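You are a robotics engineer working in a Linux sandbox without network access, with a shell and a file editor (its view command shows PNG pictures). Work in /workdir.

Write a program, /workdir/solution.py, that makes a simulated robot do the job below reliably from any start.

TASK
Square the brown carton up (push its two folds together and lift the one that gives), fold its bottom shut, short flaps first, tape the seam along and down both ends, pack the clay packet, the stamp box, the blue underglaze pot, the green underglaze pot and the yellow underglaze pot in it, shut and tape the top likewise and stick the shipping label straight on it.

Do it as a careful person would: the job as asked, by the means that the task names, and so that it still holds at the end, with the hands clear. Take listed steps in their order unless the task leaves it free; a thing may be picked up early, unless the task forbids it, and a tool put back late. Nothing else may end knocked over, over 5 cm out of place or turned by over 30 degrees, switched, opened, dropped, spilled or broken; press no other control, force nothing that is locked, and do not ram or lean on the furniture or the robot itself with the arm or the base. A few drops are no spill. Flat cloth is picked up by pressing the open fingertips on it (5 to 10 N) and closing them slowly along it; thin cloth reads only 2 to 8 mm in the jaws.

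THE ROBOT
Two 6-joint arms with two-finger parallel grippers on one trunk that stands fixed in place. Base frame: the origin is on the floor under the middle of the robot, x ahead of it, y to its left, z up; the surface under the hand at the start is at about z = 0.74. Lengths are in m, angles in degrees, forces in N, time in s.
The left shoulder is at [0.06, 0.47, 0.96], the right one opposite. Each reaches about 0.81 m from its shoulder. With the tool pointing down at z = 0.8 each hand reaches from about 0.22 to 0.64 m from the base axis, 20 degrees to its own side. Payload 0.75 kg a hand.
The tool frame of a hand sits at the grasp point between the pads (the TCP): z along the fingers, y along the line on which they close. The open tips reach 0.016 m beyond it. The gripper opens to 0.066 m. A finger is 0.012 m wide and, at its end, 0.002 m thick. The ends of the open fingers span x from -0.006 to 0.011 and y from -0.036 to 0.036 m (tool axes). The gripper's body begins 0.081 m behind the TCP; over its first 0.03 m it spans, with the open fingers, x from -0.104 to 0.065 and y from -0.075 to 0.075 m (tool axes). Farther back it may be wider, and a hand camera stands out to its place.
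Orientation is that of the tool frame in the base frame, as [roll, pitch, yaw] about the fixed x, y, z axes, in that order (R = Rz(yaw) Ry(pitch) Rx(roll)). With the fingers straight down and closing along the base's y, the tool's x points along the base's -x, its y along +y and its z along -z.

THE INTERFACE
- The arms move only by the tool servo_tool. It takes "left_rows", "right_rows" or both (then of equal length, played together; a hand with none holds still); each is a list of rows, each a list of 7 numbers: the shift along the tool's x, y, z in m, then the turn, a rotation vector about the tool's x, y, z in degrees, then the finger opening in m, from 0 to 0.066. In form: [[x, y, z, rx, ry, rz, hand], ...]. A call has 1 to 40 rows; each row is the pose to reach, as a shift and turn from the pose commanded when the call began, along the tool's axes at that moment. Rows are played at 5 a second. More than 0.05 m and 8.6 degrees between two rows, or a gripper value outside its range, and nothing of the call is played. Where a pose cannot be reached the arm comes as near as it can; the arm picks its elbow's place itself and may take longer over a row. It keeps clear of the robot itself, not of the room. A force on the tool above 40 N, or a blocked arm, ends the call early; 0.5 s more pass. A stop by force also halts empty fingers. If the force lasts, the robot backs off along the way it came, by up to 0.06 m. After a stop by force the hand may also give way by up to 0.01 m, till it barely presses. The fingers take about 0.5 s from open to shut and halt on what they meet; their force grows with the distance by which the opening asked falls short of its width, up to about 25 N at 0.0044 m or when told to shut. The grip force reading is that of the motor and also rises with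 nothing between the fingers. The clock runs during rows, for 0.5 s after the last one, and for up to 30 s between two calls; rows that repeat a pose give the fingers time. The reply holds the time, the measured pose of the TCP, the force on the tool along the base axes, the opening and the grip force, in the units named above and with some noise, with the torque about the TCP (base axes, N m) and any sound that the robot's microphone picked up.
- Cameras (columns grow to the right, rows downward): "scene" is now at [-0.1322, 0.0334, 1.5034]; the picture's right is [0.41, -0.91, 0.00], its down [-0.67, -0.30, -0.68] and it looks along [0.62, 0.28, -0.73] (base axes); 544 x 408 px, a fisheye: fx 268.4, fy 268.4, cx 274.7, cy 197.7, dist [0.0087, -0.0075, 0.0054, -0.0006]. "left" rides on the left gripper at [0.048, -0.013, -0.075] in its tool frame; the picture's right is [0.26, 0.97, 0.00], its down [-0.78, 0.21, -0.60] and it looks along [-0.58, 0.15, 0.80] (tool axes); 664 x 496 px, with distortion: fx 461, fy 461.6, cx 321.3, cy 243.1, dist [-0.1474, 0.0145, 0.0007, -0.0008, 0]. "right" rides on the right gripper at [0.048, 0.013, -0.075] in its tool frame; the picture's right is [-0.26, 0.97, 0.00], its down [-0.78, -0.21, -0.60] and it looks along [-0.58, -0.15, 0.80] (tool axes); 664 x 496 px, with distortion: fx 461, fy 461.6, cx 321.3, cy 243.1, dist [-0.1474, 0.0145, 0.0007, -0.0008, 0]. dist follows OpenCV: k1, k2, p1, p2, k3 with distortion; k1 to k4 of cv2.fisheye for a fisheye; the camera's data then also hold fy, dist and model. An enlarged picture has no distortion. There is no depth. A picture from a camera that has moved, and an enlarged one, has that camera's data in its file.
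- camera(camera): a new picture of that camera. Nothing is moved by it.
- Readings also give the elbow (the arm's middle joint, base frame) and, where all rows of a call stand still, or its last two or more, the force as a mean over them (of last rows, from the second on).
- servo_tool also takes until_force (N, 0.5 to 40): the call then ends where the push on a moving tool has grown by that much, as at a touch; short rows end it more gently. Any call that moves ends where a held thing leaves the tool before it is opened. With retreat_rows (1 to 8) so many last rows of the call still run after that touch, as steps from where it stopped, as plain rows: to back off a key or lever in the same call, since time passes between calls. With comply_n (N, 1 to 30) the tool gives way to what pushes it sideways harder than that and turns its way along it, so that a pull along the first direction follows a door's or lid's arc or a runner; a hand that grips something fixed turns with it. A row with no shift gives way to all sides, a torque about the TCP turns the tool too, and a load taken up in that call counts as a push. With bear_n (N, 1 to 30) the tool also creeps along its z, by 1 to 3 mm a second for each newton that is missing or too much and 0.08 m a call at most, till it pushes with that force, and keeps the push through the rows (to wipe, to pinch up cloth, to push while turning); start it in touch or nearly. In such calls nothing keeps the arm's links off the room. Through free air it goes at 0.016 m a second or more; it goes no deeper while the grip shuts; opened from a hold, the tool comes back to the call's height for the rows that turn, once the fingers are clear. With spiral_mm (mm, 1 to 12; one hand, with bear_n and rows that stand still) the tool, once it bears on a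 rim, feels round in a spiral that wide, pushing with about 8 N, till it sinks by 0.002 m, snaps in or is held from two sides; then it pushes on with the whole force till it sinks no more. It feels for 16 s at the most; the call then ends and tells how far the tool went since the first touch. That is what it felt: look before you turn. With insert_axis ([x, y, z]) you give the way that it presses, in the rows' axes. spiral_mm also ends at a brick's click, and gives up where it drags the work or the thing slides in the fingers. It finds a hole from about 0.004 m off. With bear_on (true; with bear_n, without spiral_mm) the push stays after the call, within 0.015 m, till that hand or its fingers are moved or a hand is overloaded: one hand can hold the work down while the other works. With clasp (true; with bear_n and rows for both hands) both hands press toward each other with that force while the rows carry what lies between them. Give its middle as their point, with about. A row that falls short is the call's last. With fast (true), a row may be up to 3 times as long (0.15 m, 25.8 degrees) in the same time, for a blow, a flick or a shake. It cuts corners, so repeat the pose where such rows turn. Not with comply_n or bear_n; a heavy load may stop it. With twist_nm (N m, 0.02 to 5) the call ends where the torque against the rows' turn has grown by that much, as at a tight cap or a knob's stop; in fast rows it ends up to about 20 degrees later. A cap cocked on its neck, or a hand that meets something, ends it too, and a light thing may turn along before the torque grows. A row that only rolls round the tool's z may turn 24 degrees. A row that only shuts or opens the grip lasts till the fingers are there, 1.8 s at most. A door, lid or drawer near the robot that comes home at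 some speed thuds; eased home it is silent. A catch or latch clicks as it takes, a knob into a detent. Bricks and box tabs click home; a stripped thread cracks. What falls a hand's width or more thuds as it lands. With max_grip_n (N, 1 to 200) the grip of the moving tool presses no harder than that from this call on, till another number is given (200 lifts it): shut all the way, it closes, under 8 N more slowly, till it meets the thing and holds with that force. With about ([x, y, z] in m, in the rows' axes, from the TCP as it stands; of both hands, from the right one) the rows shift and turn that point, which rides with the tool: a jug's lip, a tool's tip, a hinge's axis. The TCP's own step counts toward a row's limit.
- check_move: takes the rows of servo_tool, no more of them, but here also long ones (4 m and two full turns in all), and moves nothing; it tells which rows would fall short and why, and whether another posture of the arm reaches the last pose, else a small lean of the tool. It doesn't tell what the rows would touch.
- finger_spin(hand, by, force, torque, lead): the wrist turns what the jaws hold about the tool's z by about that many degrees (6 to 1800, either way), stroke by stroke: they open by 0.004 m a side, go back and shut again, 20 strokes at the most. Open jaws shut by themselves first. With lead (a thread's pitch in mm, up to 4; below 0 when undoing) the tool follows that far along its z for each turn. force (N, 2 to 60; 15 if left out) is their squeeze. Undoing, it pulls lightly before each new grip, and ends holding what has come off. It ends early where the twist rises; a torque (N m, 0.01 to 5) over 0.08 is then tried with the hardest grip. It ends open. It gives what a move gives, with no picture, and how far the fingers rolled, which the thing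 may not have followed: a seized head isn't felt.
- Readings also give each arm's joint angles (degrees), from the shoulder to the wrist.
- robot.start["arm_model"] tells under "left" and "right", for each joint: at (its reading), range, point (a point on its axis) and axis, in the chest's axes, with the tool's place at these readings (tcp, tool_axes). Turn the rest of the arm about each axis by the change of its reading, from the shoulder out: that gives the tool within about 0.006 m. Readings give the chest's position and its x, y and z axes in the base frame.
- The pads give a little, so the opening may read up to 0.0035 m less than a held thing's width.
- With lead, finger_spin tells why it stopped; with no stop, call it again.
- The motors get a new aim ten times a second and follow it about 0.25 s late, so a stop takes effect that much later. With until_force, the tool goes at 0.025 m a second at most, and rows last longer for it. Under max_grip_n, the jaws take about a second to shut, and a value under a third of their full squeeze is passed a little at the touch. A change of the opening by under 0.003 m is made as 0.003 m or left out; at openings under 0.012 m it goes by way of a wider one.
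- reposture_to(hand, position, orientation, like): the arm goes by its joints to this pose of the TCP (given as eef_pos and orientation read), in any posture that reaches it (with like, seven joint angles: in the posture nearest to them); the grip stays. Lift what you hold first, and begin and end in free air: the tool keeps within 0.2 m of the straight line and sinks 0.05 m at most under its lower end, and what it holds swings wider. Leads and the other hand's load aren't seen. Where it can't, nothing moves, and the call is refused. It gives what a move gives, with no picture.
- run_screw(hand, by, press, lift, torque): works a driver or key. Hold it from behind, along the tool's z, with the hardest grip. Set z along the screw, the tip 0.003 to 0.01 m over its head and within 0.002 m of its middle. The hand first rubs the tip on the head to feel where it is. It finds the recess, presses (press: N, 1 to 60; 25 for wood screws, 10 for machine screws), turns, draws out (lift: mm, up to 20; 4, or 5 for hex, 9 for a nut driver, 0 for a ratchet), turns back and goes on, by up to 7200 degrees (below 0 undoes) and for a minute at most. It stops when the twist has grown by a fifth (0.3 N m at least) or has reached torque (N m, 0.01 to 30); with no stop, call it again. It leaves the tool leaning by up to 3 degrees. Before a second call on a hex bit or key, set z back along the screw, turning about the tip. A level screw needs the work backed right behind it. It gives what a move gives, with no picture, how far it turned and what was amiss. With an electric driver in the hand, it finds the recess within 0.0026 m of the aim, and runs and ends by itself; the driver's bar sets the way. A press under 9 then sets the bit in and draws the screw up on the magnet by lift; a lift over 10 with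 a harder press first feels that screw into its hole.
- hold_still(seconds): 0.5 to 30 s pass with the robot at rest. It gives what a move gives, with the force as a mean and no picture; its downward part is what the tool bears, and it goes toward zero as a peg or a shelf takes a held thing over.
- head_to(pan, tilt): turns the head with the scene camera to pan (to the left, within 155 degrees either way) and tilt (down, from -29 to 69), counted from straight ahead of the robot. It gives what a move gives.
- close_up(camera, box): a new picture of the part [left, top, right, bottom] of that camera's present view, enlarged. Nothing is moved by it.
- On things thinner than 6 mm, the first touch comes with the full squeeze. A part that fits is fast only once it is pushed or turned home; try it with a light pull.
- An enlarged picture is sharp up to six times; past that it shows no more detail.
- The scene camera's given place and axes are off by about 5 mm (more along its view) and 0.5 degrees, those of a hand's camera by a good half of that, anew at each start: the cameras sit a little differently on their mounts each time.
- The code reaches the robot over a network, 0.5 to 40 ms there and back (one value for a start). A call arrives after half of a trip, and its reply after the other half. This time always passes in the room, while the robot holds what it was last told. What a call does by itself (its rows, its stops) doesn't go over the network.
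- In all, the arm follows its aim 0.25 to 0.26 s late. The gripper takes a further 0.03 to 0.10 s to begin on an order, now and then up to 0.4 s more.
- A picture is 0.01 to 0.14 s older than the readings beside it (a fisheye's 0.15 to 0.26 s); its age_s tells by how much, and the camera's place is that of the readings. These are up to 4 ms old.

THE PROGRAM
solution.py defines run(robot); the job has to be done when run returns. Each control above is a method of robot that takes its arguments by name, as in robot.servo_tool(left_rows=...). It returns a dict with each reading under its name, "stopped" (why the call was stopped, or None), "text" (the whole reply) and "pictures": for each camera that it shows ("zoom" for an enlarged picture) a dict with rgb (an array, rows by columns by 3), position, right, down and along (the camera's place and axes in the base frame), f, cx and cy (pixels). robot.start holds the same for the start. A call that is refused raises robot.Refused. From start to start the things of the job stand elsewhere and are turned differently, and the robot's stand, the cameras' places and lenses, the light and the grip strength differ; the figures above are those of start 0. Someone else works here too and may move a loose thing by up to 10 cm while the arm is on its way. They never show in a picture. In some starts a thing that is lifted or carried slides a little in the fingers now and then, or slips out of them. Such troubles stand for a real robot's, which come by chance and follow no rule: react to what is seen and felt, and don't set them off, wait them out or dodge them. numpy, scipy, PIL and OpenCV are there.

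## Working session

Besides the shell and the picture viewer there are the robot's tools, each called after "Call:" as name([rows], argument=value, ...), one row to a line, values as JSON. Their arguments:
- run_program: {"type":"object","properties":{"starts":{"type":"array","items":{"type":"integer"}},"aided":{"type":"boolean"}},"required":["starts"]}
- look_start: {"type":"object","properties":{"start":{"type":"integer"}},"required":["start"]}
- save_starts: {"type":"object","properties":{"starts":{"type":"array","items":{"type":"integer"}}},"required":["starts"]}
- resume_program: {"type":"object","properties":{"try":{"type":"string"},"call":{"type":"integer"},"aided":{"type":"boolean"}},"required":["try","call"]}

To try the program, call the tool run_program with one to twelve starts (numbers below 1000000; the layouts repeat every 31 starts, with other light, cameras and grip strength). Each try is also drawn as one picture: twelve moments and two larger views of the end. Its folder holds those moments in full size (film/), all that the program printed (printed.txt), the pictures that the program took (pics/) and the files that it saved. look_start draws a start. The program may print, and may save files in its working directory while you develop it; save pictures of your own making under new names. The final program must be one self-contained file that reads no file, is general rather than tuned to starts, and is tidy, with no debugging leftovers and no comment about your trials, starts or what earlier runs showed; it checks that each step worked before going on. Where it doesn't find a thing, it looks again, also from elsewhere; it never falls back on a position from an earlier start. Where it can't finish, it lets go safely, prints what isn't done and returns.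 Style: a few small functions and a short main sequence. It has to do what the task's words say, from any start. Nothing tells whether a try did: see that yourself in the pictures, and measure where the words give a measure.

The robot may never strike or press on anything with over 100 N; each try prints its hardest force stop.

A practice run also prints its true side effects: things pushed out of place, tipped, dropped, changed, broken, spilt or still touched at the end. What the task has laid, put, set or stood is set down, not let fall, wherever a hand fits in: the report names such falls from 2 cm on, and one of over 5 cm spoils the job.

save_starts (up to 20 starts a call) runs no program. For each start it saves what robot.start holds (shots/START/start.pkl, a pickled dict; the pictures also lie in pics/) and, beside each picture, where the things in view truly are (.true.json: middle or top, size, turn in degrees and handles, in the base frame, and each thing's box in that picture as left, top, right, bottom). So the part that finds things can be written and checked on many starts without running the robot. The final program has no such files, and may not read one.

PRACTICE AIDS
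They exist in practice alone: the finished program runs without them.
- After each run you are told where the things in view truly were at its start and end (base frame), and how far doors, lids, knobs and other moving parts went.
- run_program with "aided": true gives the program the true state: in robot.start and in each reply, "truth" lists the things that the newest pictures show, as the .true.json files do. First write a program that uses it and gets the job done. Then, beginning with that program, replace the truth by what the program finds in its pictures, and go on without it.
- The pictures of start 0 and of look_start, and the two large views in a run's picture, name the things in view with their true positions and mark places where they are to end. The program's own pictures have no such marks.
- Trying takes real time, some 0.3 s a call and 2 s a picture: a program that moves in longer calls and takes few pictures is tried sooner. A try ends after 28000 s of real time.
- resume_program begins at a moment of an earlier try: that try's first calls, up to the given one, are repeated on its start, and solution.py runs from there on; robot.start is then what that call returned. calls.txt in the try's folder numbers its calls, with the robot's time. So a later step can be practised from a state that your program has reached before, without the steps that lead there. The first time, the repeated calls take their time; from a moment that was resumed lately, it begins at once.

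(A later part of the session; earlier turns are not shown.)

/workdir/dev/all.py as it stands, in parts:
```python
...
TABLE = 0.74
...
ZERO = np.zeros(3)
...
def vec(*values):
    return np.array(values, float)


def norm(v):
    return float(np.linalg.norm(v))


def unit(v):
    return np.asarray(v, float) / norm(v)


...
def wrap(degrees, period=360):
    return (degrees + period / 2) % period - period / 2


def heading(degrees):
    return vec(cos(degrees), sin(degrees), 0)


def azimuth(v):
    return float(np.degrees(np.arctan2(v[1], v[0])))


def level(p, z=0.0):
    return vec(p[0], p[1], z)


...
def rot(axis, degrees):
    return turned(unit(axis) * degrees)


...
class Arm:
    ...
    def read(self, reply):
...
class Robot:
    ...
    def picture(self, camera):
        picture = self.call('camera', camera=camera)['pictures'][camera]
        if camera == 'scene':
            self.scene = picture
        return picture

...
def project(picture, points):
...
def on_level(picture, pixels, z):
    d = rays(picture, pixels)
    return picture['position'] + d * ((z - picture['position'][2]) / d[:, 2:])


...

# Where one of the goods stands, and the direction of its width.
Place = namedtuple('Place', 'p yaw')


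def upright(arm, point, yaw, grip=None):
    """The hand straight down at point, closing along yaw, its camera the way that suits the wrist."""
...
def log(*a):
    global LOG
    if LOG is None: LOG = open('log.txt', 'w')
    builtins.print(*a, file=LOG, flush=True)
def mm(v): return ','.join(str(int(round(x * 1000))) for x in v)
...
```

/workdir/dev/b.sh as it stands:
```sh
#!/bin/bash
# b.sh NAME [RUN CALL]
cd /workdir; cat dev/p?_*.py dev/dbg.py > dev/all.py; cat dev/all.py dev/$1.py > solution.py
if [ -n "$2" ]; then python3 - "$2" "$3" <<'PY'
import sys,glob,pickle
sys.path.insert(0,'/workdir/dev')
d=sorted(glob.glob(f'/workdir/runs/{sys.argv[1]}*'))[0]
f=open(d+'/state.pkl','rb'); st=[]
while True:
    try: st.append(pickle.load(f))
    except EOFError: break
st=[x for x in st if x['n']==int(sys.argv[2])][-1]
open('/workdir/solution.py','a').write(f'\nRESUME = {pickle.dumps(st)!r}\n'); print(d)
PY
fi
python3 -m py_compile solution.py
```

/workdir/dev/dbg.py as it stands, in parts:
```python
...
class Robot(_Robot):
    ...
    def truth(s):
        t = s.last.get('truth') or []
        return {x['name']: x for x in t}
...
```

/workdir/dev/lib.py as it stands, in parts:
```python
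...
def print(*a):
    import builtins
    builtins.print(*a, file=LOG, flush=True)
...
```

```bash
cd /workdir; for d in $(ls -td runs/*/ | head -8); do echo $d $(stat -c '%w %y' $d/log.txt | cut -c12-19,47-55); cut -c1-300 $d/log.txt; done
```

```text
runs/067_start28/ 20:02:19 20:02:19
{'name': 'red tape gun', 'centre': [0.489, -0.572, 0.769], 'size': [0.307, 0.125, 0.058], 'yaw': 22.0, 'tilt': 0, 'foot_top_z': [0.74, 0.798], 'handles': [[0.409, -0.623, 0.769]]}
runs/067_start3/ 20:02:17 20:02:17
{'name': 'red tape gun', 'centre': [0.529, -0.521, 0.769], 'size': [0.307, 0.125, 0.058], 'yaw': 10.0, 'tilt': 0, 'foot_top_z': [0.74, 0.798], 'handles': [[0.44, -0.554, 0.769]]}
runs/067_start0/
runs/067_start21/
runs/067_start17/ 20:02:08 20:02:08
{'name': 'red tape gun', 'centre': [0.441, -0.559, 0.769], 'size': [0.307, 0.125, 0.058], 'yaw': 15.0, 'tilt': 0, 'foot_top_z': [0.74, 0.798], 'handles': [[0.355, -0.6, 0.769]]}
runs/067_start9/ 20:02:06 20:02:06
{'name': 'red tape gun', 'centre': [0.469, -0.524, 0.769], 'size': [0.307, 0.125, 0.058], 'yaw': 12.0, 'tilt': 0, 'foot_top_z': [0.74, 0.798], 'handles': [[0.381, -0.56, 0.769]]}
runs/067_start20/ 20:02:07 20:02:07
{'name': 'red tape gun', 'centre': [0.449, -0.578, 0.769], 'size': [0.307, 0.125, 0.058], 'yaw': 27.0, 'tilt': 0, 'foot_top_z': [0.74, 0.798], 'handles': [[0.374, -0.636, 0.769]]}
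runs/067_start12/stat: cannot statx 'runs/067_start0//log.txt': No such file or directory
cut: runs/067_start0//log.txt: No such file or directory
stat: cannot statx 'runs/067_start21//log.txt': No such file or directory
cut: runs/067_start21//log.txt: No such file or directory
stat: cannot statx 'runs/067_start12//log.txt': No such file or directory
cut: runs/067_start12//log.txt: No such file or directory
```

```bash
cd /workdir; cat > tmp/ds.py <<'E'
import sys,glob,pickle; sys.path.insert(0,'/workdir/dev')
import cv2,numpy as np
def load(pat):
    for d in sorted(glob.glob(f'/workdir/runs/{pat}*/truth.pkl')):
        f=open(d,'rb')
        while True:
            try: r=pickle.load(f)
            except EOFError: break
            r['pic']['rgb']=cv2.imdecode(r['pic']['rgb'],1); r['run']=d.split('/')[-2]; r['T']={x['name']:x for x in r['truth'] or []}
            yield r
def montage(ims,cols,S=400,f='/workdir/tmp/m.png'):
    ims=[cv2.resize(i,None,fx=S/i.shape[1],fy=S/i.shape[1],interpolation=cv2.INTER_AREA) for i in ims]; H=max(i.shape[0] for i in ims)
    ims=[np.pad(i,((0,H-i.shape[0]),(0,S-i.shape[1]),(0,0))) for i in ims]
    while len(ims)%cols: ims.append(ims[0]*0)
    cv2.imwrite(f,np.vstack([np.hstack(ims[r:r+cols]) for r in range(0,len(ims),cols)])[...,::-1])
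E
python3 - <<'E'
import sys; sys.path.insert(0,'/workdir/tmp')
from ds import *
D=list(load('067'))
print([(r['n'],r['cam'],r['pic']['rgb'].shape[:2],round(r['pic']['f'])) for r in D if r['run'].endswith('t3')])
montage([r['pic']['rgb'] for r in D if r['run'].endswith('t21') ][:2]+[r['pic']['rgb'] for r in D if r['run'].endswith('t12') ][:1]+[r['pic']['rgb'] for r in D if r['run'].endswith('t20')],4,450)
E
```

```text
[(3, 'scene', (408, 544), 268), (4, 'scene', (408, 544), 268), (5, 'zoom', (544, 544), 739), (6, 'zoom', (544, 544), 727), (7, 'zoom', (544, 544), 857), (8, 'zoom', (544, 544), 1962), (10, 'left', (496, 664), 461), (12, 'left', (496, 664), 461), (14, 'left', (496, 664), 461), (16, 'right', (496, 664), 461)]
```

View /workdir/tmp/m.png

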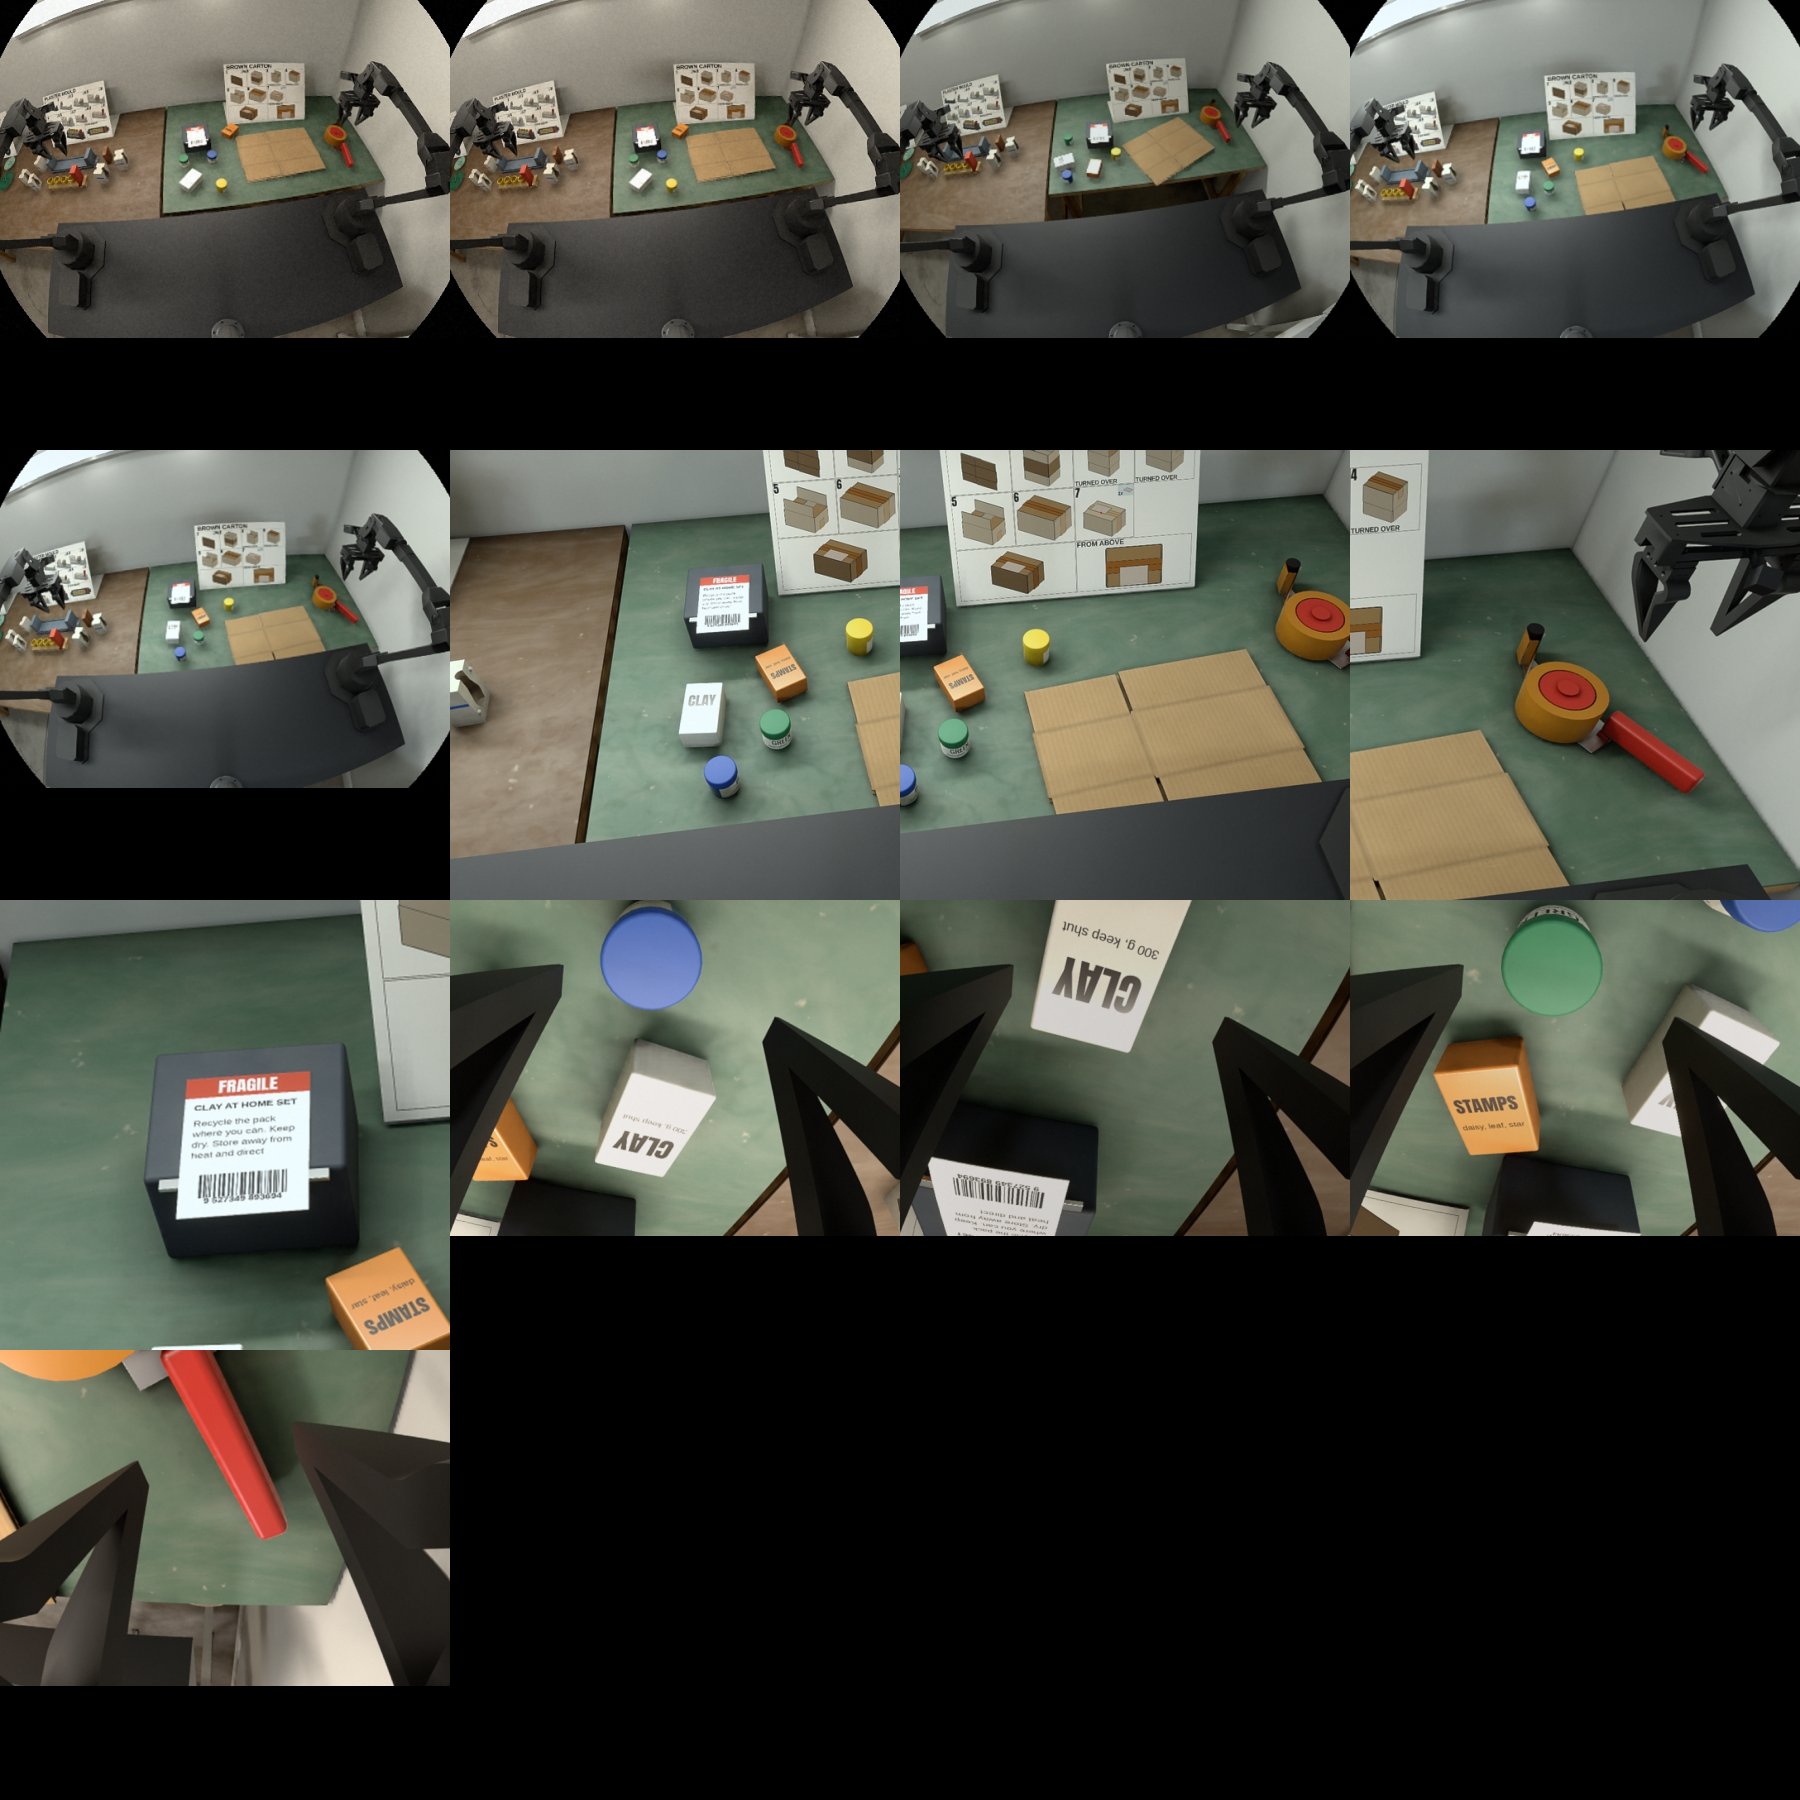

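```bash
cd /workdir
cat >> tmp/ds.py <<'E'
import json
def starts(cam='scene'):
    for s in range(31):
        st=pickle.load(open(f'/workdir/shots/{s}/start.pkl','rb')); T={}
        for f in glob.glob(f'/workdir/shots/{s}/pics/*.true.json'):
            t=json.load(open(f)); t=t['things'] if isinstance(t,dict) else t
            for x in t: T[x['name']]=x
        p=st['pictures'][cam]
        for k in('position','right','down','along'): p[k]=np.array(p[k])
        yield dict(run=str(s),pic=p,T=T,cam=cam,n=0,start=st)
E
python3 - <<'E'
import sys; sys.path.insert(0,'/workdir/tmp')
from ds import *
from all import *
import collections
for label,D in(('scene',list(starts())+[r for r in load('067') if r['cam']=='zoom']),('hand',list(starts('left'))+list(starts('right'))+[r for r in load('067') if r['cam'] in('left','right')])):
  S=collections.defaultdict(list)
  for r in D:
    T=r['T']; P={}
    for k,t in T.items():
        if any(w in k for w in('pot','clay p','stamp')): P[k]=level(t['centre'],t['foot_top_z'][1])+heading(t['yaw']+90)*(.025 if 'pot' not in k else 0)
    if 'brown carton left wall' in T: c=np.array(T['brown carton left wall']['centre']); P['carton']=c
    if 'label feeder' in T: t=T['label feeder']; P['feeder']=level(t['centre'],.815)+heading(t['yaw'])*.048; P['table']=level(t['centre'],.74)+Y*.13;P['brown']=vec(.42,.5,.74)
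    if 'red tape gun' in T: t=T['red tape gun']; h=np.array(t['handles'][0]); P['handle']=h+Z*.017; P['roll']=h+rot(Z,t['yaw'])@vec(.129,.026-.046,.025)
    for k,p in P.items():
        if (p-r['pic']['position'])@r['pic']['along']<.03: continue
        u,v=project(r['pic'],p)[0].round().astype(int); im=r['pic']['rgb']
        if 2<u<im.shape[1]-3 and 2<v<im.shape[0]-3:
            c=np.median(im[v-1:v+2,u-1:u+2].reshape(-1,3),axis=0); h,s_,v_=cv2.cvtColor(np.float32([[c/255]]),cv2.COLOR_RGB2HSV)[0,0]
            if v_>.2 or k=='feeder': S[k].append((wrap(h-120)+120,s_*100,v_*100))
  print(label)
  for k,a in S.items(): a=np.array(a); print(f'{k:22}',len(a),*[n+str(np.percentile(a[:,i],[3,20,50,80,97]).round().astype(int)) for i,n in enumerate('HSV')])
E
```

```text
scene
clay packet            40 H[  4  33  48 120 200] S[ 0  1  3  8 13] V[ 71  91  98 100 100]
stamp box              47 H[ 26  27  30  39 140] S[ 4 25 51 63 76] V[ 61  84  91  99 100]
blue underglaze pot    43 H[221 224 225 227 231] S[30 38 40 43 51] V[54 63 73 79 85]
green underglaze pot   45 H[114 123 134 138 144] S[25 30 32 34 41] V[50 56 64 70 75]
yellow underglaze pot  46 H[45 48 51 57 60] S[41 50 57 62 69] V[ 83  91  96 100 100]
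carton                 31 H[30 32 33 34 37] S[41 45 47 51 54] V[55 62 68 74 84]
feeder                 17 H[ 25  60 131 198 226] S[ 1  2  4  6 12] V[14 32 38 40 51]
table                  17 H[ 30  55  92 103 122] S[13 16 18 29 53] V[28 43 52 56 73]
brown                  17 H[26 28 30 34 36] S[25 29 31 34 38] V[37 46 54 62 72]
roll                   10 H[33 33 36 86 93] S[24 30 77 81 82] V[24 30 58 59 65]
handle                 7 H[ 5  6  6 89 91] S[25 27 75 79 80] V[25 29 60 62 66]
hand
clay packet            42 H[  0  16  35  78 208] S[ 0  0  2 13 32] V[ 26  83  97 100 100]
stamp box              35 H[27 29 33 43 71] S[ 3 23 48 68 83] V[ 22  39  88  97 100]
green underglaze pot   26 H[ 60 119 131 135 141] S[15 20 32 37 44] V[45 55 58 69 83]
yellow underglaze pot  24 H[32 46 51 60 89] S[16 22 44 62 88] V[ 21  44  91 100 100]
feeder                 31 H[  0  24  38 180 211] S[ 1  3  9 31 46] V[ 3  6 14 84 98]
table                  23 H[ 37  78  89 102 116] S[ 9 15 17 21 28] V[38 45 55 64 86]
brown                  12 H[27 28 29 31 33] S[28 29 33 36 39] V[42 55 65 73 82]
blue underglaze pot    27 H[ 98 222 225 227 231] S[13 33 44 48 60] V[48 59 68 78 90]
carton                 30 H[29 32 33 34 36] S[40 45 47 49 50] V[60 67 74 82 87]
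handle                 5 H[5 5 5 6 6] S[69 71 73 80 83] V[59 63 76 78 82]
```

```bash
cd /workdir; python3 - <<'E'
import sys; sys.path.insert(0,'/workdir/tmp')
from ds import *
from all import *
D=list(load('067'))
ims=[r['pic']['rgb'][60:480,100:544] for r in D if r['n']==5]
ims+=[r['pic']['rgb'] for r in D if r['cam']=='left' and r['run'][-2:] in('t3','17','t9')][:8]
montage(ims,4,400)
E
```

```text
(no output)
```

View /workdir/tmp/m.png

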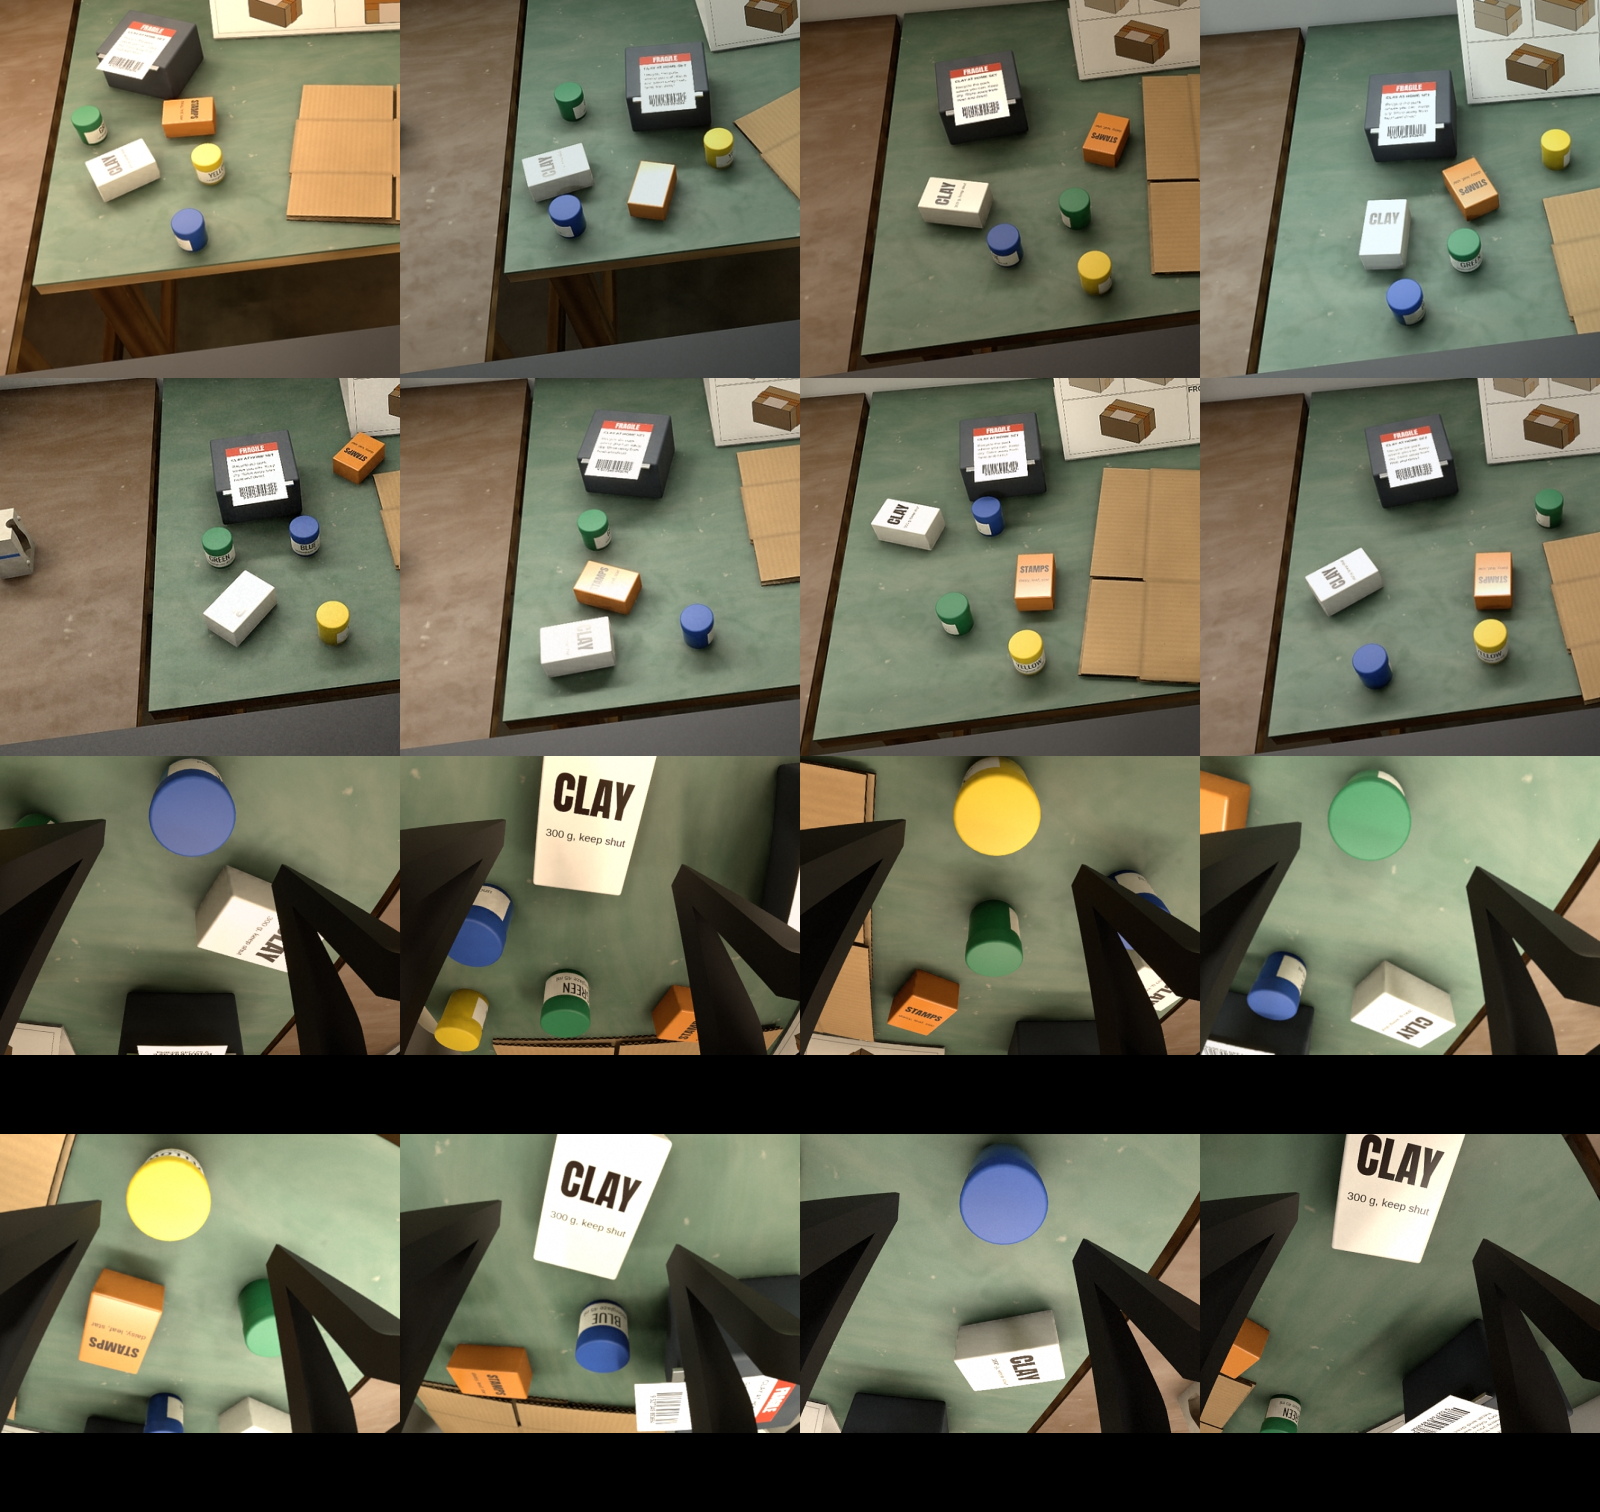

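```bash
cd /workdir; cat > dev/p1_sight.py <<'E'


# ---------------------------------------------------------------- fitting shapes to pictures

# Points on a thing's edges, the edges' directions, the two faces that meet there, and points on its faces.
Shape = namedtuple('Shape', 'points tangents faces body')
# Where a thing stands, how it is turned, and how well its shape fits there (0 to 1).
Place = namedtuple('Place', 'p yaw score', defaults=(1,))


def line(a, b, count, face=Z, other=None):
    points = a + (b - a) * (np.arange(count)[:, None] + 0.5) / count
    return Shape(points, np.tile(unit(b - a), (count, 1)), np.tile([face, face if other is None else other], (count, 1, 1)), np.zeros((0, 3)))


def joined(*shapes):
    return Shape(*map(np.concatenate, zip(*shapes)))


def outline(corners, count):
    """A level polygon, seen from above."""
    shape = joined(*(line(a, b, count) for a, b in zip(corners, np.roll(corners, -1, axis=0))))
    middle = np.mean(corners, axis=0)
    return shape._replace(body=np.concatenate([middle + (shape.points[::2] - middle) * k for k in (0.5, 0.85)]))


def oblong(length, width, z, centre=ZERO):
    return np.array([centre + (length * i / 2, width * j / 2, z) for i, j in ((1, 1), (-1, 1), (-1, -1), (1, -1))])


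def disc(radius, centre):
    return outline(np.array([centre + heading(a) * radius for a in range(0, 360, 12)]), 1)


def walls(length, width, height, count):
    """The feet and the upright edges of a box on the table."""
    feet, out = oblong(length, width, TABLE), (Y, -X, -Y, X)
    shape = joined(*(line(feet[i], feet[(i + 1) % 4], count, out[i]) for i in range(4)),
                   *(line(feet[i], feet[i] + Z * height, count, out[i], out[i - 1]) for i in range(4)))
    return shape._replace(body=shape.points[:4 * count] * (0.8, 0.8, 1) + Z * height * 0.4)


def cuboid(length, width, height, count=6):
    return joined(outline(oblong(length, width, TABLE + height), count), walls(length, width, height, count // 2))


def hue_mask(picture, hues, saturations, values=(0.15, 2)):
    h, s, v = cv2.split(cv2.cvtColor(smooth(picture), cv2.COLOR_RGB2HSV))
    return (abs(wrap(h - np.mean(hues))) <= np.ptp(hues) / 2) & (s >= saturations[0]) & (s <= saturations[1]) & (v > values[0]) & (v < values[1])


def smooth(picture):
    return cv2.GaussianBlur(picture['rgb'].astype(np.float32) / 255, (0, 0), 0.8)


def coloured(picture, colour):
    """The mask of one of the COLOURS. The green of the pot is told from the table's by how much purer it is."""
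    mask = hue_mask(picture, *COLOURS[colour])
    if colour == 'green':
        purity = np.log(smooth(picture)[..., 1] + 0.05) - np.log(smooth(picture)[..., 0] + 0.05)
        table = coloured(picture, 'table')
        mask &= purity > 0.13 + (np.median(purity[table]) if table.mean() > 0.05 else 0.1)
    return mask


COLOURS = {'table': ((48, 175), (0.09, 0.45)), 'card': ((24, 43), (0.36, 0.8)), 'orange': ((16, 38), (0.6, 1), (0.25, 2)),
           'red': ((-12, 13), (0.5, 1)), 'yellow': ((43, 66), (0.42, 1), (0.35, 2)), 'green': ((105, 170), (0.22, 1)),
           'blue': ((205, 250), (0.3, 1), (0.25, 2)), 'white': ((0, 360), (0, 0.2), (0.55, 2))}


def sampled(picture, image, points):
    """The image's values at these points of space; zero outside it."""
    pixels = project(picture, points).astype(np.float32).reshape(-1, points.shape[-2], 2)
    parts = [cv2.remap(image, part, None, cv2.INTER_LINEAR) for part in np.array_split(pixels, len(pixels) // 30000 + 1)]
    return np.concatenate(parts).reshape(points.shape[:-1] + image.shape[2:])


def placed(vectors, yaws):
    c, s = (f(yaws).reshape((-1,) + (1,) * (vectors.ndim - 1)) for f in (cos, sin))
    x, y, z = np.moveaxis(vectors, -1, 0)
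    return np.stack([c * x - s * y, s * x + c * y, z + 0 * c], axis=-1)


def contrast(picture, image, points, tangents, gap):
    """How much the two sides of each edge differ (0 to 1); what is hidden or out of view counts as undecided."""
    across = np.cross(tangents, points - picture['position'])
    across *= gap / np.linalg.norm(across, axis=-1, keepdims=True)
    a, b = (sampled(picture, image, points + side) for side in (across, -across))
    step = np.linalg.norm(a - b, axis=-1)
    return np.where(np.minimum(a[..., 0], b[..., 0]) < 7, 0.35, step / (step + 12))


def features(picture, colour):
    """Lightness, two axes of colour and the mask of the colour looked for."""
    mask = cv2.GaussianBlur(coloured(picture, colour).astype(np.float32), (0, 0), 0.8)
    return np.dstack([cv2.cvtColor(smooth(picture), cv2.COLOR_RGB2Lab) * np.float32([0.6, 1, 1]), mask * 15])


def rate(picture, image, shape, poses, gap):
    shift = (poses * (1, 1, 0))[:, None]
    points, tangents, faces, body = (placed(part, poses[:, 2]) for part in shape)
    seen = np.einsum('knfi,kni->knf', faces, picture['position'] - points - shift).max(axis=-1) > 0
    edges = np.sum(contrast(picture, image, points + shift, tangents, gap) * seen, axis=1) / seen.sum(axis=1)
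    return 0.75 * edges + 0.25 * sampled(picture, image, body + shift)[..., 3].mean(axis=1) / 15


def fit(picture, shape, colour, guesses, span, turn):
    """The Place at which the shape fits best, within span and turn of one of the guesses."""
    image, radius = features(picture, colour), np.linalg.norm(shape.points[:, :2], axis=1).max()
    gap = np.clip(radius / 12, 0.003, 0.008)
    step = vec(gap, gap, np.degrees(gap / radius) * (turn > 0)) * 1.3

    def around(poses, counts):
        grid = np.stack(np.meshgrid(*(np.arange(-n, n + 1) for n in counts)), axis=-1).reshape(-1, 3)
        return (poses[:, None] + grid * step).reshape(-1, 3)

    poses = around(np.array([(*g.p[:2], g.yaw) for g in guesses]), np.round(vec(span, span, turn) / np.maximum(step, 1e-9)))
    pixel = norm(guesses[0].p - picture['position']) / picture['f']
    for keep in (30, 12, 5, 2, 1):
        scores = np.concatenate([rate(picture, image, shape, part, max(gap, 1.2 * pixel)) for part in np.array_split(poses, len(poses) // 1500 + 1)])
        best = poses[np.argsort(-scores)[:keep]]
        step, gap = step / 2, max(gap / 2, 0.001)
        poses = np.unique(around(best, (1, 1, int(turn > 0))).round(6), axis=0)
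    return Place(level(best[0], TABLE), best[0, 2], scores.max())


def blobs(picture, colour, z, least, most=1):
    """Places on the level z of the patches of that colour and size (m2), the largest first."""
    _, _, stats, middles = cv2.connectedComponentsWithStats(coloured(picture, colour).astype(np.uint8))
    points = on_level(picture, middles, z)
    areas = stats[:, cv2.CC_STAT_AREA] * np.sum((points - picture['position']) ** 2, axis=1) / picture['f'] ** 2
    return [Place(points[i], 0) for i in np.argsort(-areas) if i and least < areas[i] < most]
E
python3 - <<'E'
import re
s=open('/workdir/dev/p5_items.py').read()
s=s.replace("""# Where one of the goods stands, and the direction of its width.
Place = namedtuple('Place', 'p yaw')


""","\n")
open('/workdir/dev/p5_items.py','w').write(s)
E
dev/b.sh e16; cat > tmp/v1.py <<'E'
import sys,time; sys.path.insert(0,'/workdir/tmp')
from ds import *
from all import *
SH={'stamp box':(cuboid(.05,.075,.032),'orange',90),'clay packet':(cuboid(.052,.085,.038),'white',90),**{c+' underglaze pot':(disc(.021,Z*.786),c,0) for c in('blue','green','yellow')}}
for r in load('067'):
    p=r['pic']; T=r['T']; out=[]; t0=time.time()
    if r['n']==5 or r['cam']=='left':
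        for k,(sh,c,turn) in SH.items():
            if k not in T or (r['cam']=='left' and k.split()[0] not in r['tag']): continue
            g=[b for b in blobs(p,c,.77,2e-4,8e-3) if .2<b.p[0]<.68 and -.3<b.p[1]<.4][:4] if r['n']==5 else [Place(np.array(T[k]['centre']),T[k]['yaw'])]
            if not g: out.append(k[:2]+' none'); continue
            f=fit(p,sh,c,g,.02,turn if r['n']==5 else turn/5); out.append(f"{k[:2]} {len(g)} {mm((f.p-T[k]['centre'])[:2])} {wrap(f.yaw-T[k]['yaw'],180)*(turn>0):.0f} s{f.score:.2f}|")
    if r['n']==6:
        t=T['brown carton left wall']; b_=T['brown carton back wall']; u=unit(level(np.array(b_['centre'])-t['centre'])); c=np.array(t['centre'])+u*.11
        f=fit(p,outline(oblong(.376,.26,.75),14),'card',blobs(p,'card',.75,.01)[:1],.05,90); out.append(f"flat {mm((f.p-c)[:2])} {wrap(f.yaw-azimuth(u),180):.1f} s{f.score:.2f}")
    if out: print(r['run'][9:],r['cam'],*out,f'{time.time()-t0:.1f}s')
E
python3 tmp/v1.py
```

```text
0 zoom st 4 -32,-5 1 s0.43| cl 2 -2,-3 -1 s0.67| bl 1 -2,-2 0 s0.54| gr 1 -3,-4 -0 s0.70| ye 1 -3,-2 0 s0.57| 2.5sTraceback (most recent call last):
  File "/workdir/tmp/v1.py", line 14, in <module>
    t=T['brown carton left wall']; b_=T['brown carton back wall']; u=unit(level(np.array(b_['centre'])-t['centre'])); c=np.array(t['centre'])+u*.11
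      ~^^^^^^^^^^^^^^^^^^^^^^^^^^
KeyError: 'brown carton left wall'
```

```bash
cd /workdir; sed -i "s/^for r in load('067'):/D=list(load('067')); TT={}\nfor r in D: TT.setdefault(r['run'],{}).update(r['T'])\nfor r in D:/; s/T=r\['T'\]; out/T=TT[r['run']]; out/; s/g,.02,turn/g,.02+.02*(c=='orange'),turn/" tmp/v1.py; python3 tmp/v1.py
```

```text
0 zoom st 4 -3,-3 -0 s0.55| cl 2 -2,-3 -1 s0.67| bl 1 -2,-2 0 s0.54| gr 1 -3,-4 -0 s0.70| ye 1 -3,-2 0 s0.57| 3.0sTraceback (most recent call last):
  File "/workdir/tmp/v1.py", line 16, in <module>
    t=T['brown carton left wall']; b_=T['brown carton back wall']; u=unit(level(np.array(b_['centre'])-t['centre'])); c=np.array(t['centre'])+u*.11
      ~^^^^^^^^^^^^^^^^^^^^^^^^^^
KeyError: 'brown carton left wall'
```

```bash
cd /workdir; sed -i "s/^D=list(load('067')); TT={}/D=list(load('067')); TT={'067_start'+r['run']:r['T'] for r in starts()}/" tmp/v1.py; python3 tmp/v1.py
```

```text
0 zoom st 4 -3,-3 -0 s0.55| cl 2 -2,-3 -1 s0.67| bl 1 -2,-2 0 s0.54| gr 1 -3,-4 -0 s0.70| ye 1 -3,-2 0 s0.57| 3.5s
0 zoom flat -57,7 4.9 s0.42 0.7s
12 zoom st 1 6,9 1 s0.49| cl 4 165,-153 -15 s0.62| bl 1 4,10 0 s0.75| gr 1 7,11 -0 s0.70| ye 1 6,10 0 s0.79| 1.6s
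12 zoom flat 9,11 0.4 s0.63 0.8s
17 zoom st 1 -7,6 1 s0.71| cl 3 204,-39 -68 s0.63| bl 1 -4,4 -0 s0.70| gr 1 -6,5 0 s0.66| ye 1 -4,4 -0 s0.78| 1.5s
17 zoom flat -8,9 0.0 s0.64 0.8s
17 left bl 1 -6,1 0 s0.83| 0.1s
17 left cl 1 -5,2 5 s0.52| 0.1s
17 left ye 1 -4,3 0 s0.83| 0.1s
20 zoom st 2 -6,-2 -1 s0.51| cl 4 208,-48 3 s0.58| bl 1 -6,-1 -0 s0.77| gr 1 -7,-2 0 s0.69| ye 1 -7,-3 -0 s0.78| 1.9s
20 zoom flat 27,-3 -5.0 s0.48 0.8s
20 left bl 1 -6,-7 0 s0.82| 0.1s
20 left cl 1 -3,-6 -3 s0.56| 0.1s
20 left gr 1 -5,-8 0 s0.72| 0.1s
21 zoom st 1 13,-2 1 s0.73| cl 2 259,-34 -42 s0.64| bl 1 9,-3 0 s0.74| gr 1 12,-1 -0 s0.70| ye 1 10,-2 -0 s0.79| 1.4s
21 zoom flat 14,-1 0.0 s0.62 0.7s
28 zoom st 1 7,0 -0 s0.50| cl 3 361,-66 -19 s0.57| bl 1 5,-1 -0 s0.76| gr 1 8,0 -0 s0.71| ye none 1.3s
28 zoom flat 6,-2 -0.3 s0.61 0.7s
28 left cl 1 -1,3 1 s0.45| 0.1s
28 left st 1 1,2 -1 s0.65| 0.2s
28 left bl 1 -7,1 0 s0.80| 0.1s
3 zoom st 1 -7,7 1 s0.52| cl 4 -8,5 1 s0.63| bl 1 -11,7 0 s0.70| gr 1 -6,5 0 s0.67| ye 1 -6,6 0 s0.78| 1.6s
3 zoom flat -11,10 0.0 s0.65 0.7s
3 left gr 1 3,-9 0 s0.74| 0.1s
3 left ye 1 0,-13 0 s0.81| 0.1s
3 left cl 1 2,0 -1 s0.60| 0.1s
9 zoom st 1 -9,-7 1 s0.50| cl 4 -11,-9 -1 s0.64| bl 1 -10,-8 0 s0.74| gr 1 -10,-5 0 s0.67| ye 1 -8,-7 -0 s0.79| 1.7s
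9 zoom flat -7,-7 1.6 s0.58 1.1s
9 left bl 1 -3,7 0 s0.81| 0.1s
9 left cl 1 -6,6 2 s0.62| 0.2s
9 left ye 1 0,9 0 s0.84| 0.1s
```

```bash
cd /workdir; cat > tmp/v2.py <<'E'
import sys,time; sys.path.insert(0,'/workdir/tmp')
from ds import *
from all import *
hsv=lambda c:cv2.cvtColor(np.float32([[c]]),cv2.COLOR_RGB2HSV)[0,0]*(1,100,100)
def med(p,pts): 
    v=sampled(p,smooth(p),np.array(pts)[None])[0]; return np.median(v[v.max(1)>0],axis=0)
rows=[]
for r in starts():
    p=r['pic'];T=r['T']
    plate=med(p,[(x,y,.833) for x in np.linspace(.05,.16,5) for y in np.linspace(-.2,.3,9)])
    c=np.array(T['brown carton left wall']['centre']); card=med(p,[c+(x,y,0) for x in(-.04,0,.04) for y in(-.03,0,-.06)])
    tab=med(p,[(x,y,.74) for x in np.linspace(.37,.52,8) for y in np.linspace(0,.24,12)])
    wb=plate/plate.mean()
    rows.append(np.r_[hsv(plate),hsv(tab),hsv(tab/wb),hsv(card),hsv(card/wb)])
rows=np.array(rows)
for i,n in enumerate(('plate','table','table wb','card','card wb')): print(n,*[np.percentile(rows[:,3*i+k],[0,10,50,90,100]).round().astype(int) for k in range(3)])
D=[r for r in load('067') if r['n']==4]
ims=[]
for r in D[:4]:
    p=r['pic']; xs=np.arange(.3,-.4,-.002); ys=np.arange(.75,-.75,-.002)
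    P=np.stack(np.broadcast_arrays(xs[:,None],ys[None],.833),-1); im=(sampled(p,smooth(p),P)**.6*255).astype(np.uint8)
    for g in np.arange(-.7,.75,.1): im[::4,int(round((.75-g)/.002))]=(255,255,0)
    for g in np.arange(-.3,.3,.1): im[int(round((.3-g)/.002)),::4]=(255,255,0)
    ims.append(im)
montage(ims,2,750)
E
python3 tmp/v2.py
```

```text
Traceback (most recent call last):
  File "/workdir/tmp/v2.py", line 11, in <module>
    c=np.array(T['brown carton left wall']['centre']); card=med(p,[c+(x,y,0) for x in(-.04,0,.04) for y in(-.03,0,-.06)])
               ~^^^^^^^^^^^^^^^^^^^^^^^^^^
KeyError: 'brown carton left wall'
```

View /workdir/tmp/m.png

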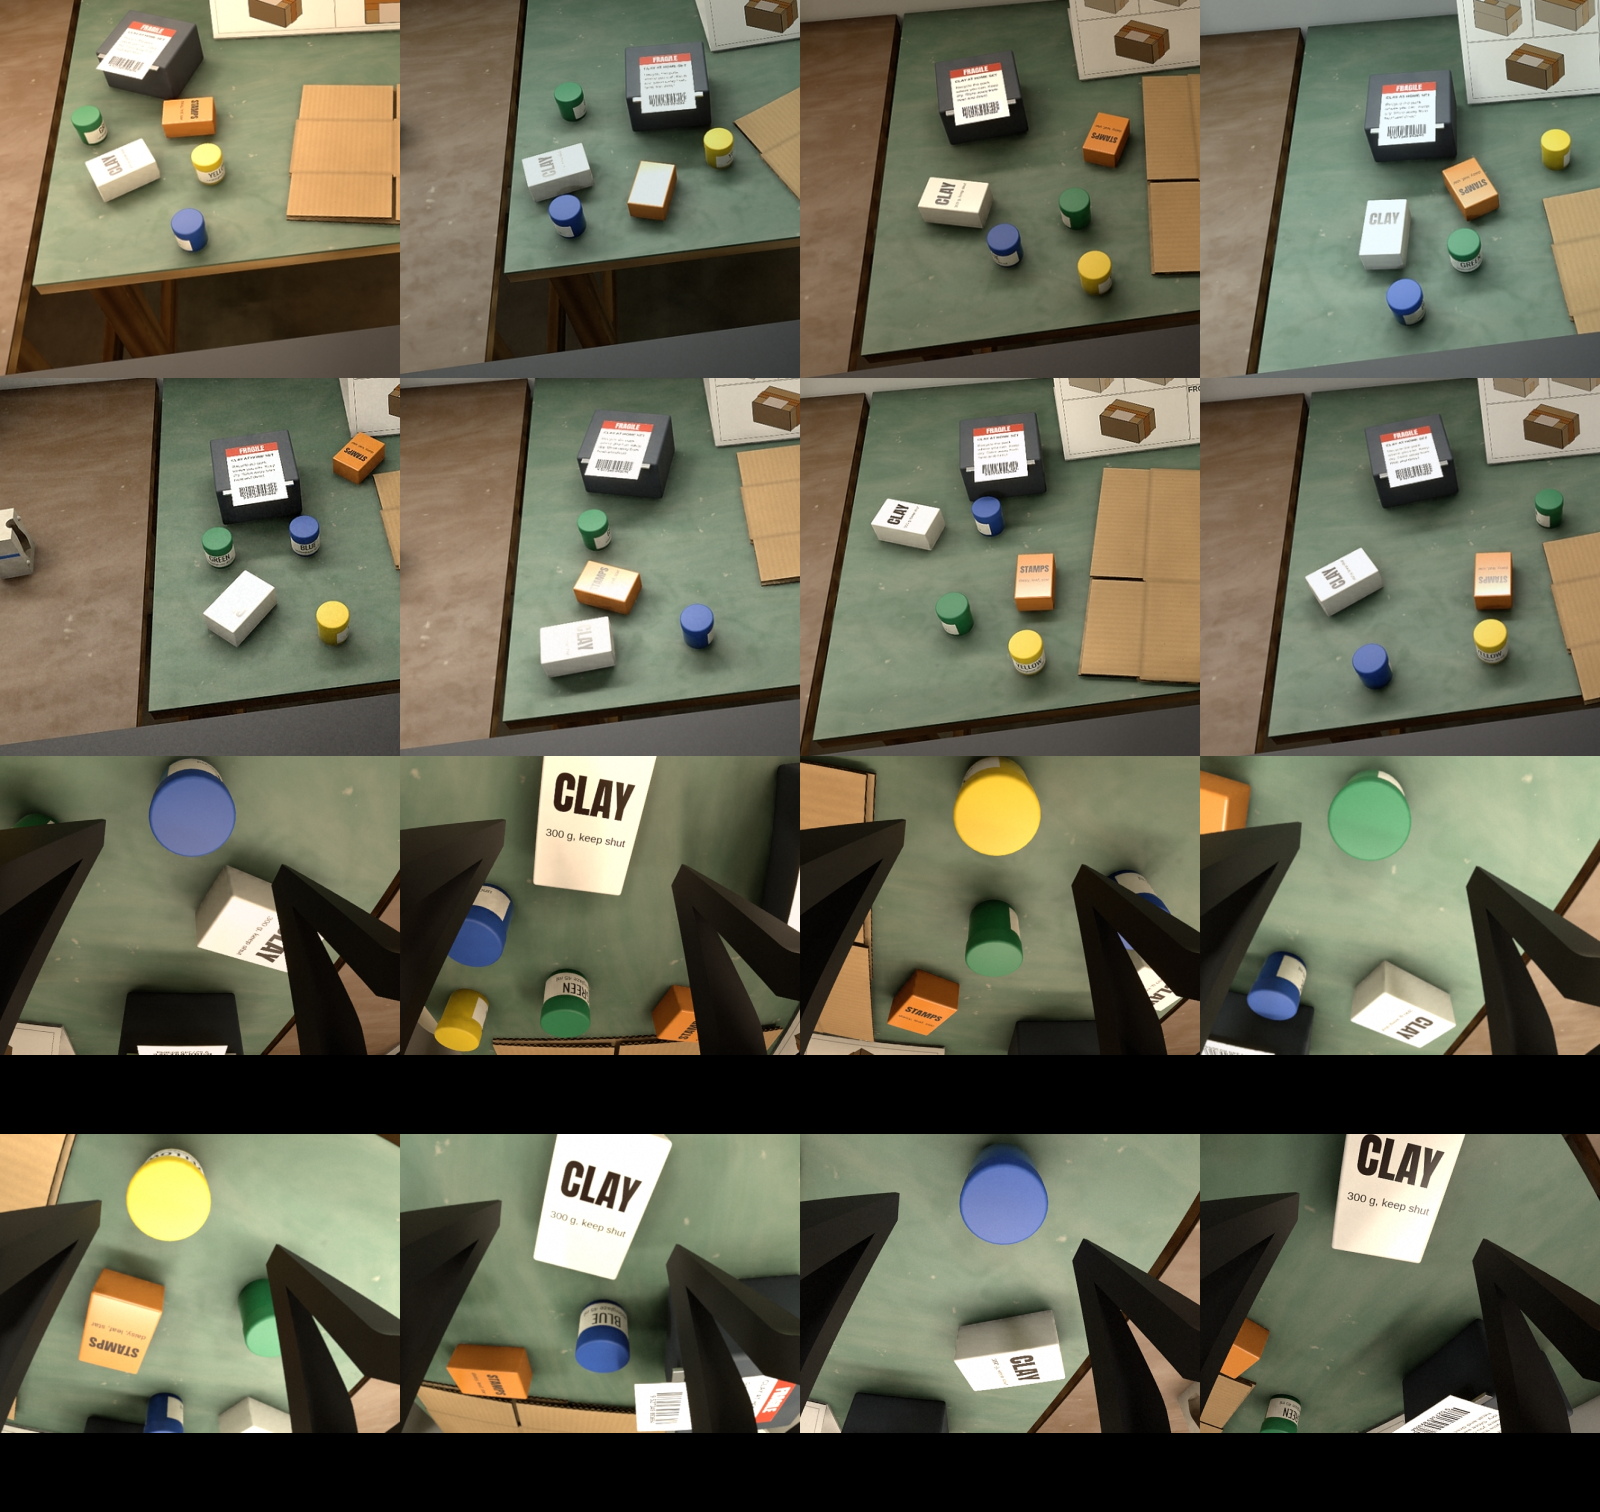

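```bash
cd /workdir; echo "cv2.imwrite('/workdir/tmp/m.png',np.zeros((8,8,3),np.uint8))" >> tmp/ds.py; sed -i "s/c=np.array(T\['brown carton left wall'\]\['centre'\])/c=np.array([t for k,t in T.items() if 'carton' in k and 'centre' in t][0]['centre'])/" tmp/v2.py; python3 tmp/v2.py
```

```text
plate [  3  18  32  69 176] [ 2  3  7 19 24] [19 22 25 32 33]
table [ 61  64  84  99 128] [14 15 19 24 30] [41 45 53 61 69]
table wb [ 75  92 108 128 145] [10 12 15 21 23] [41 46 53 61 68]
card [29 32 33 35 38] [38 44 47 52 55] [52 57 66 75 81]
card wb [33 34 35 36 38] [38 41 42 44 46] [48 54 63 71 81]
```

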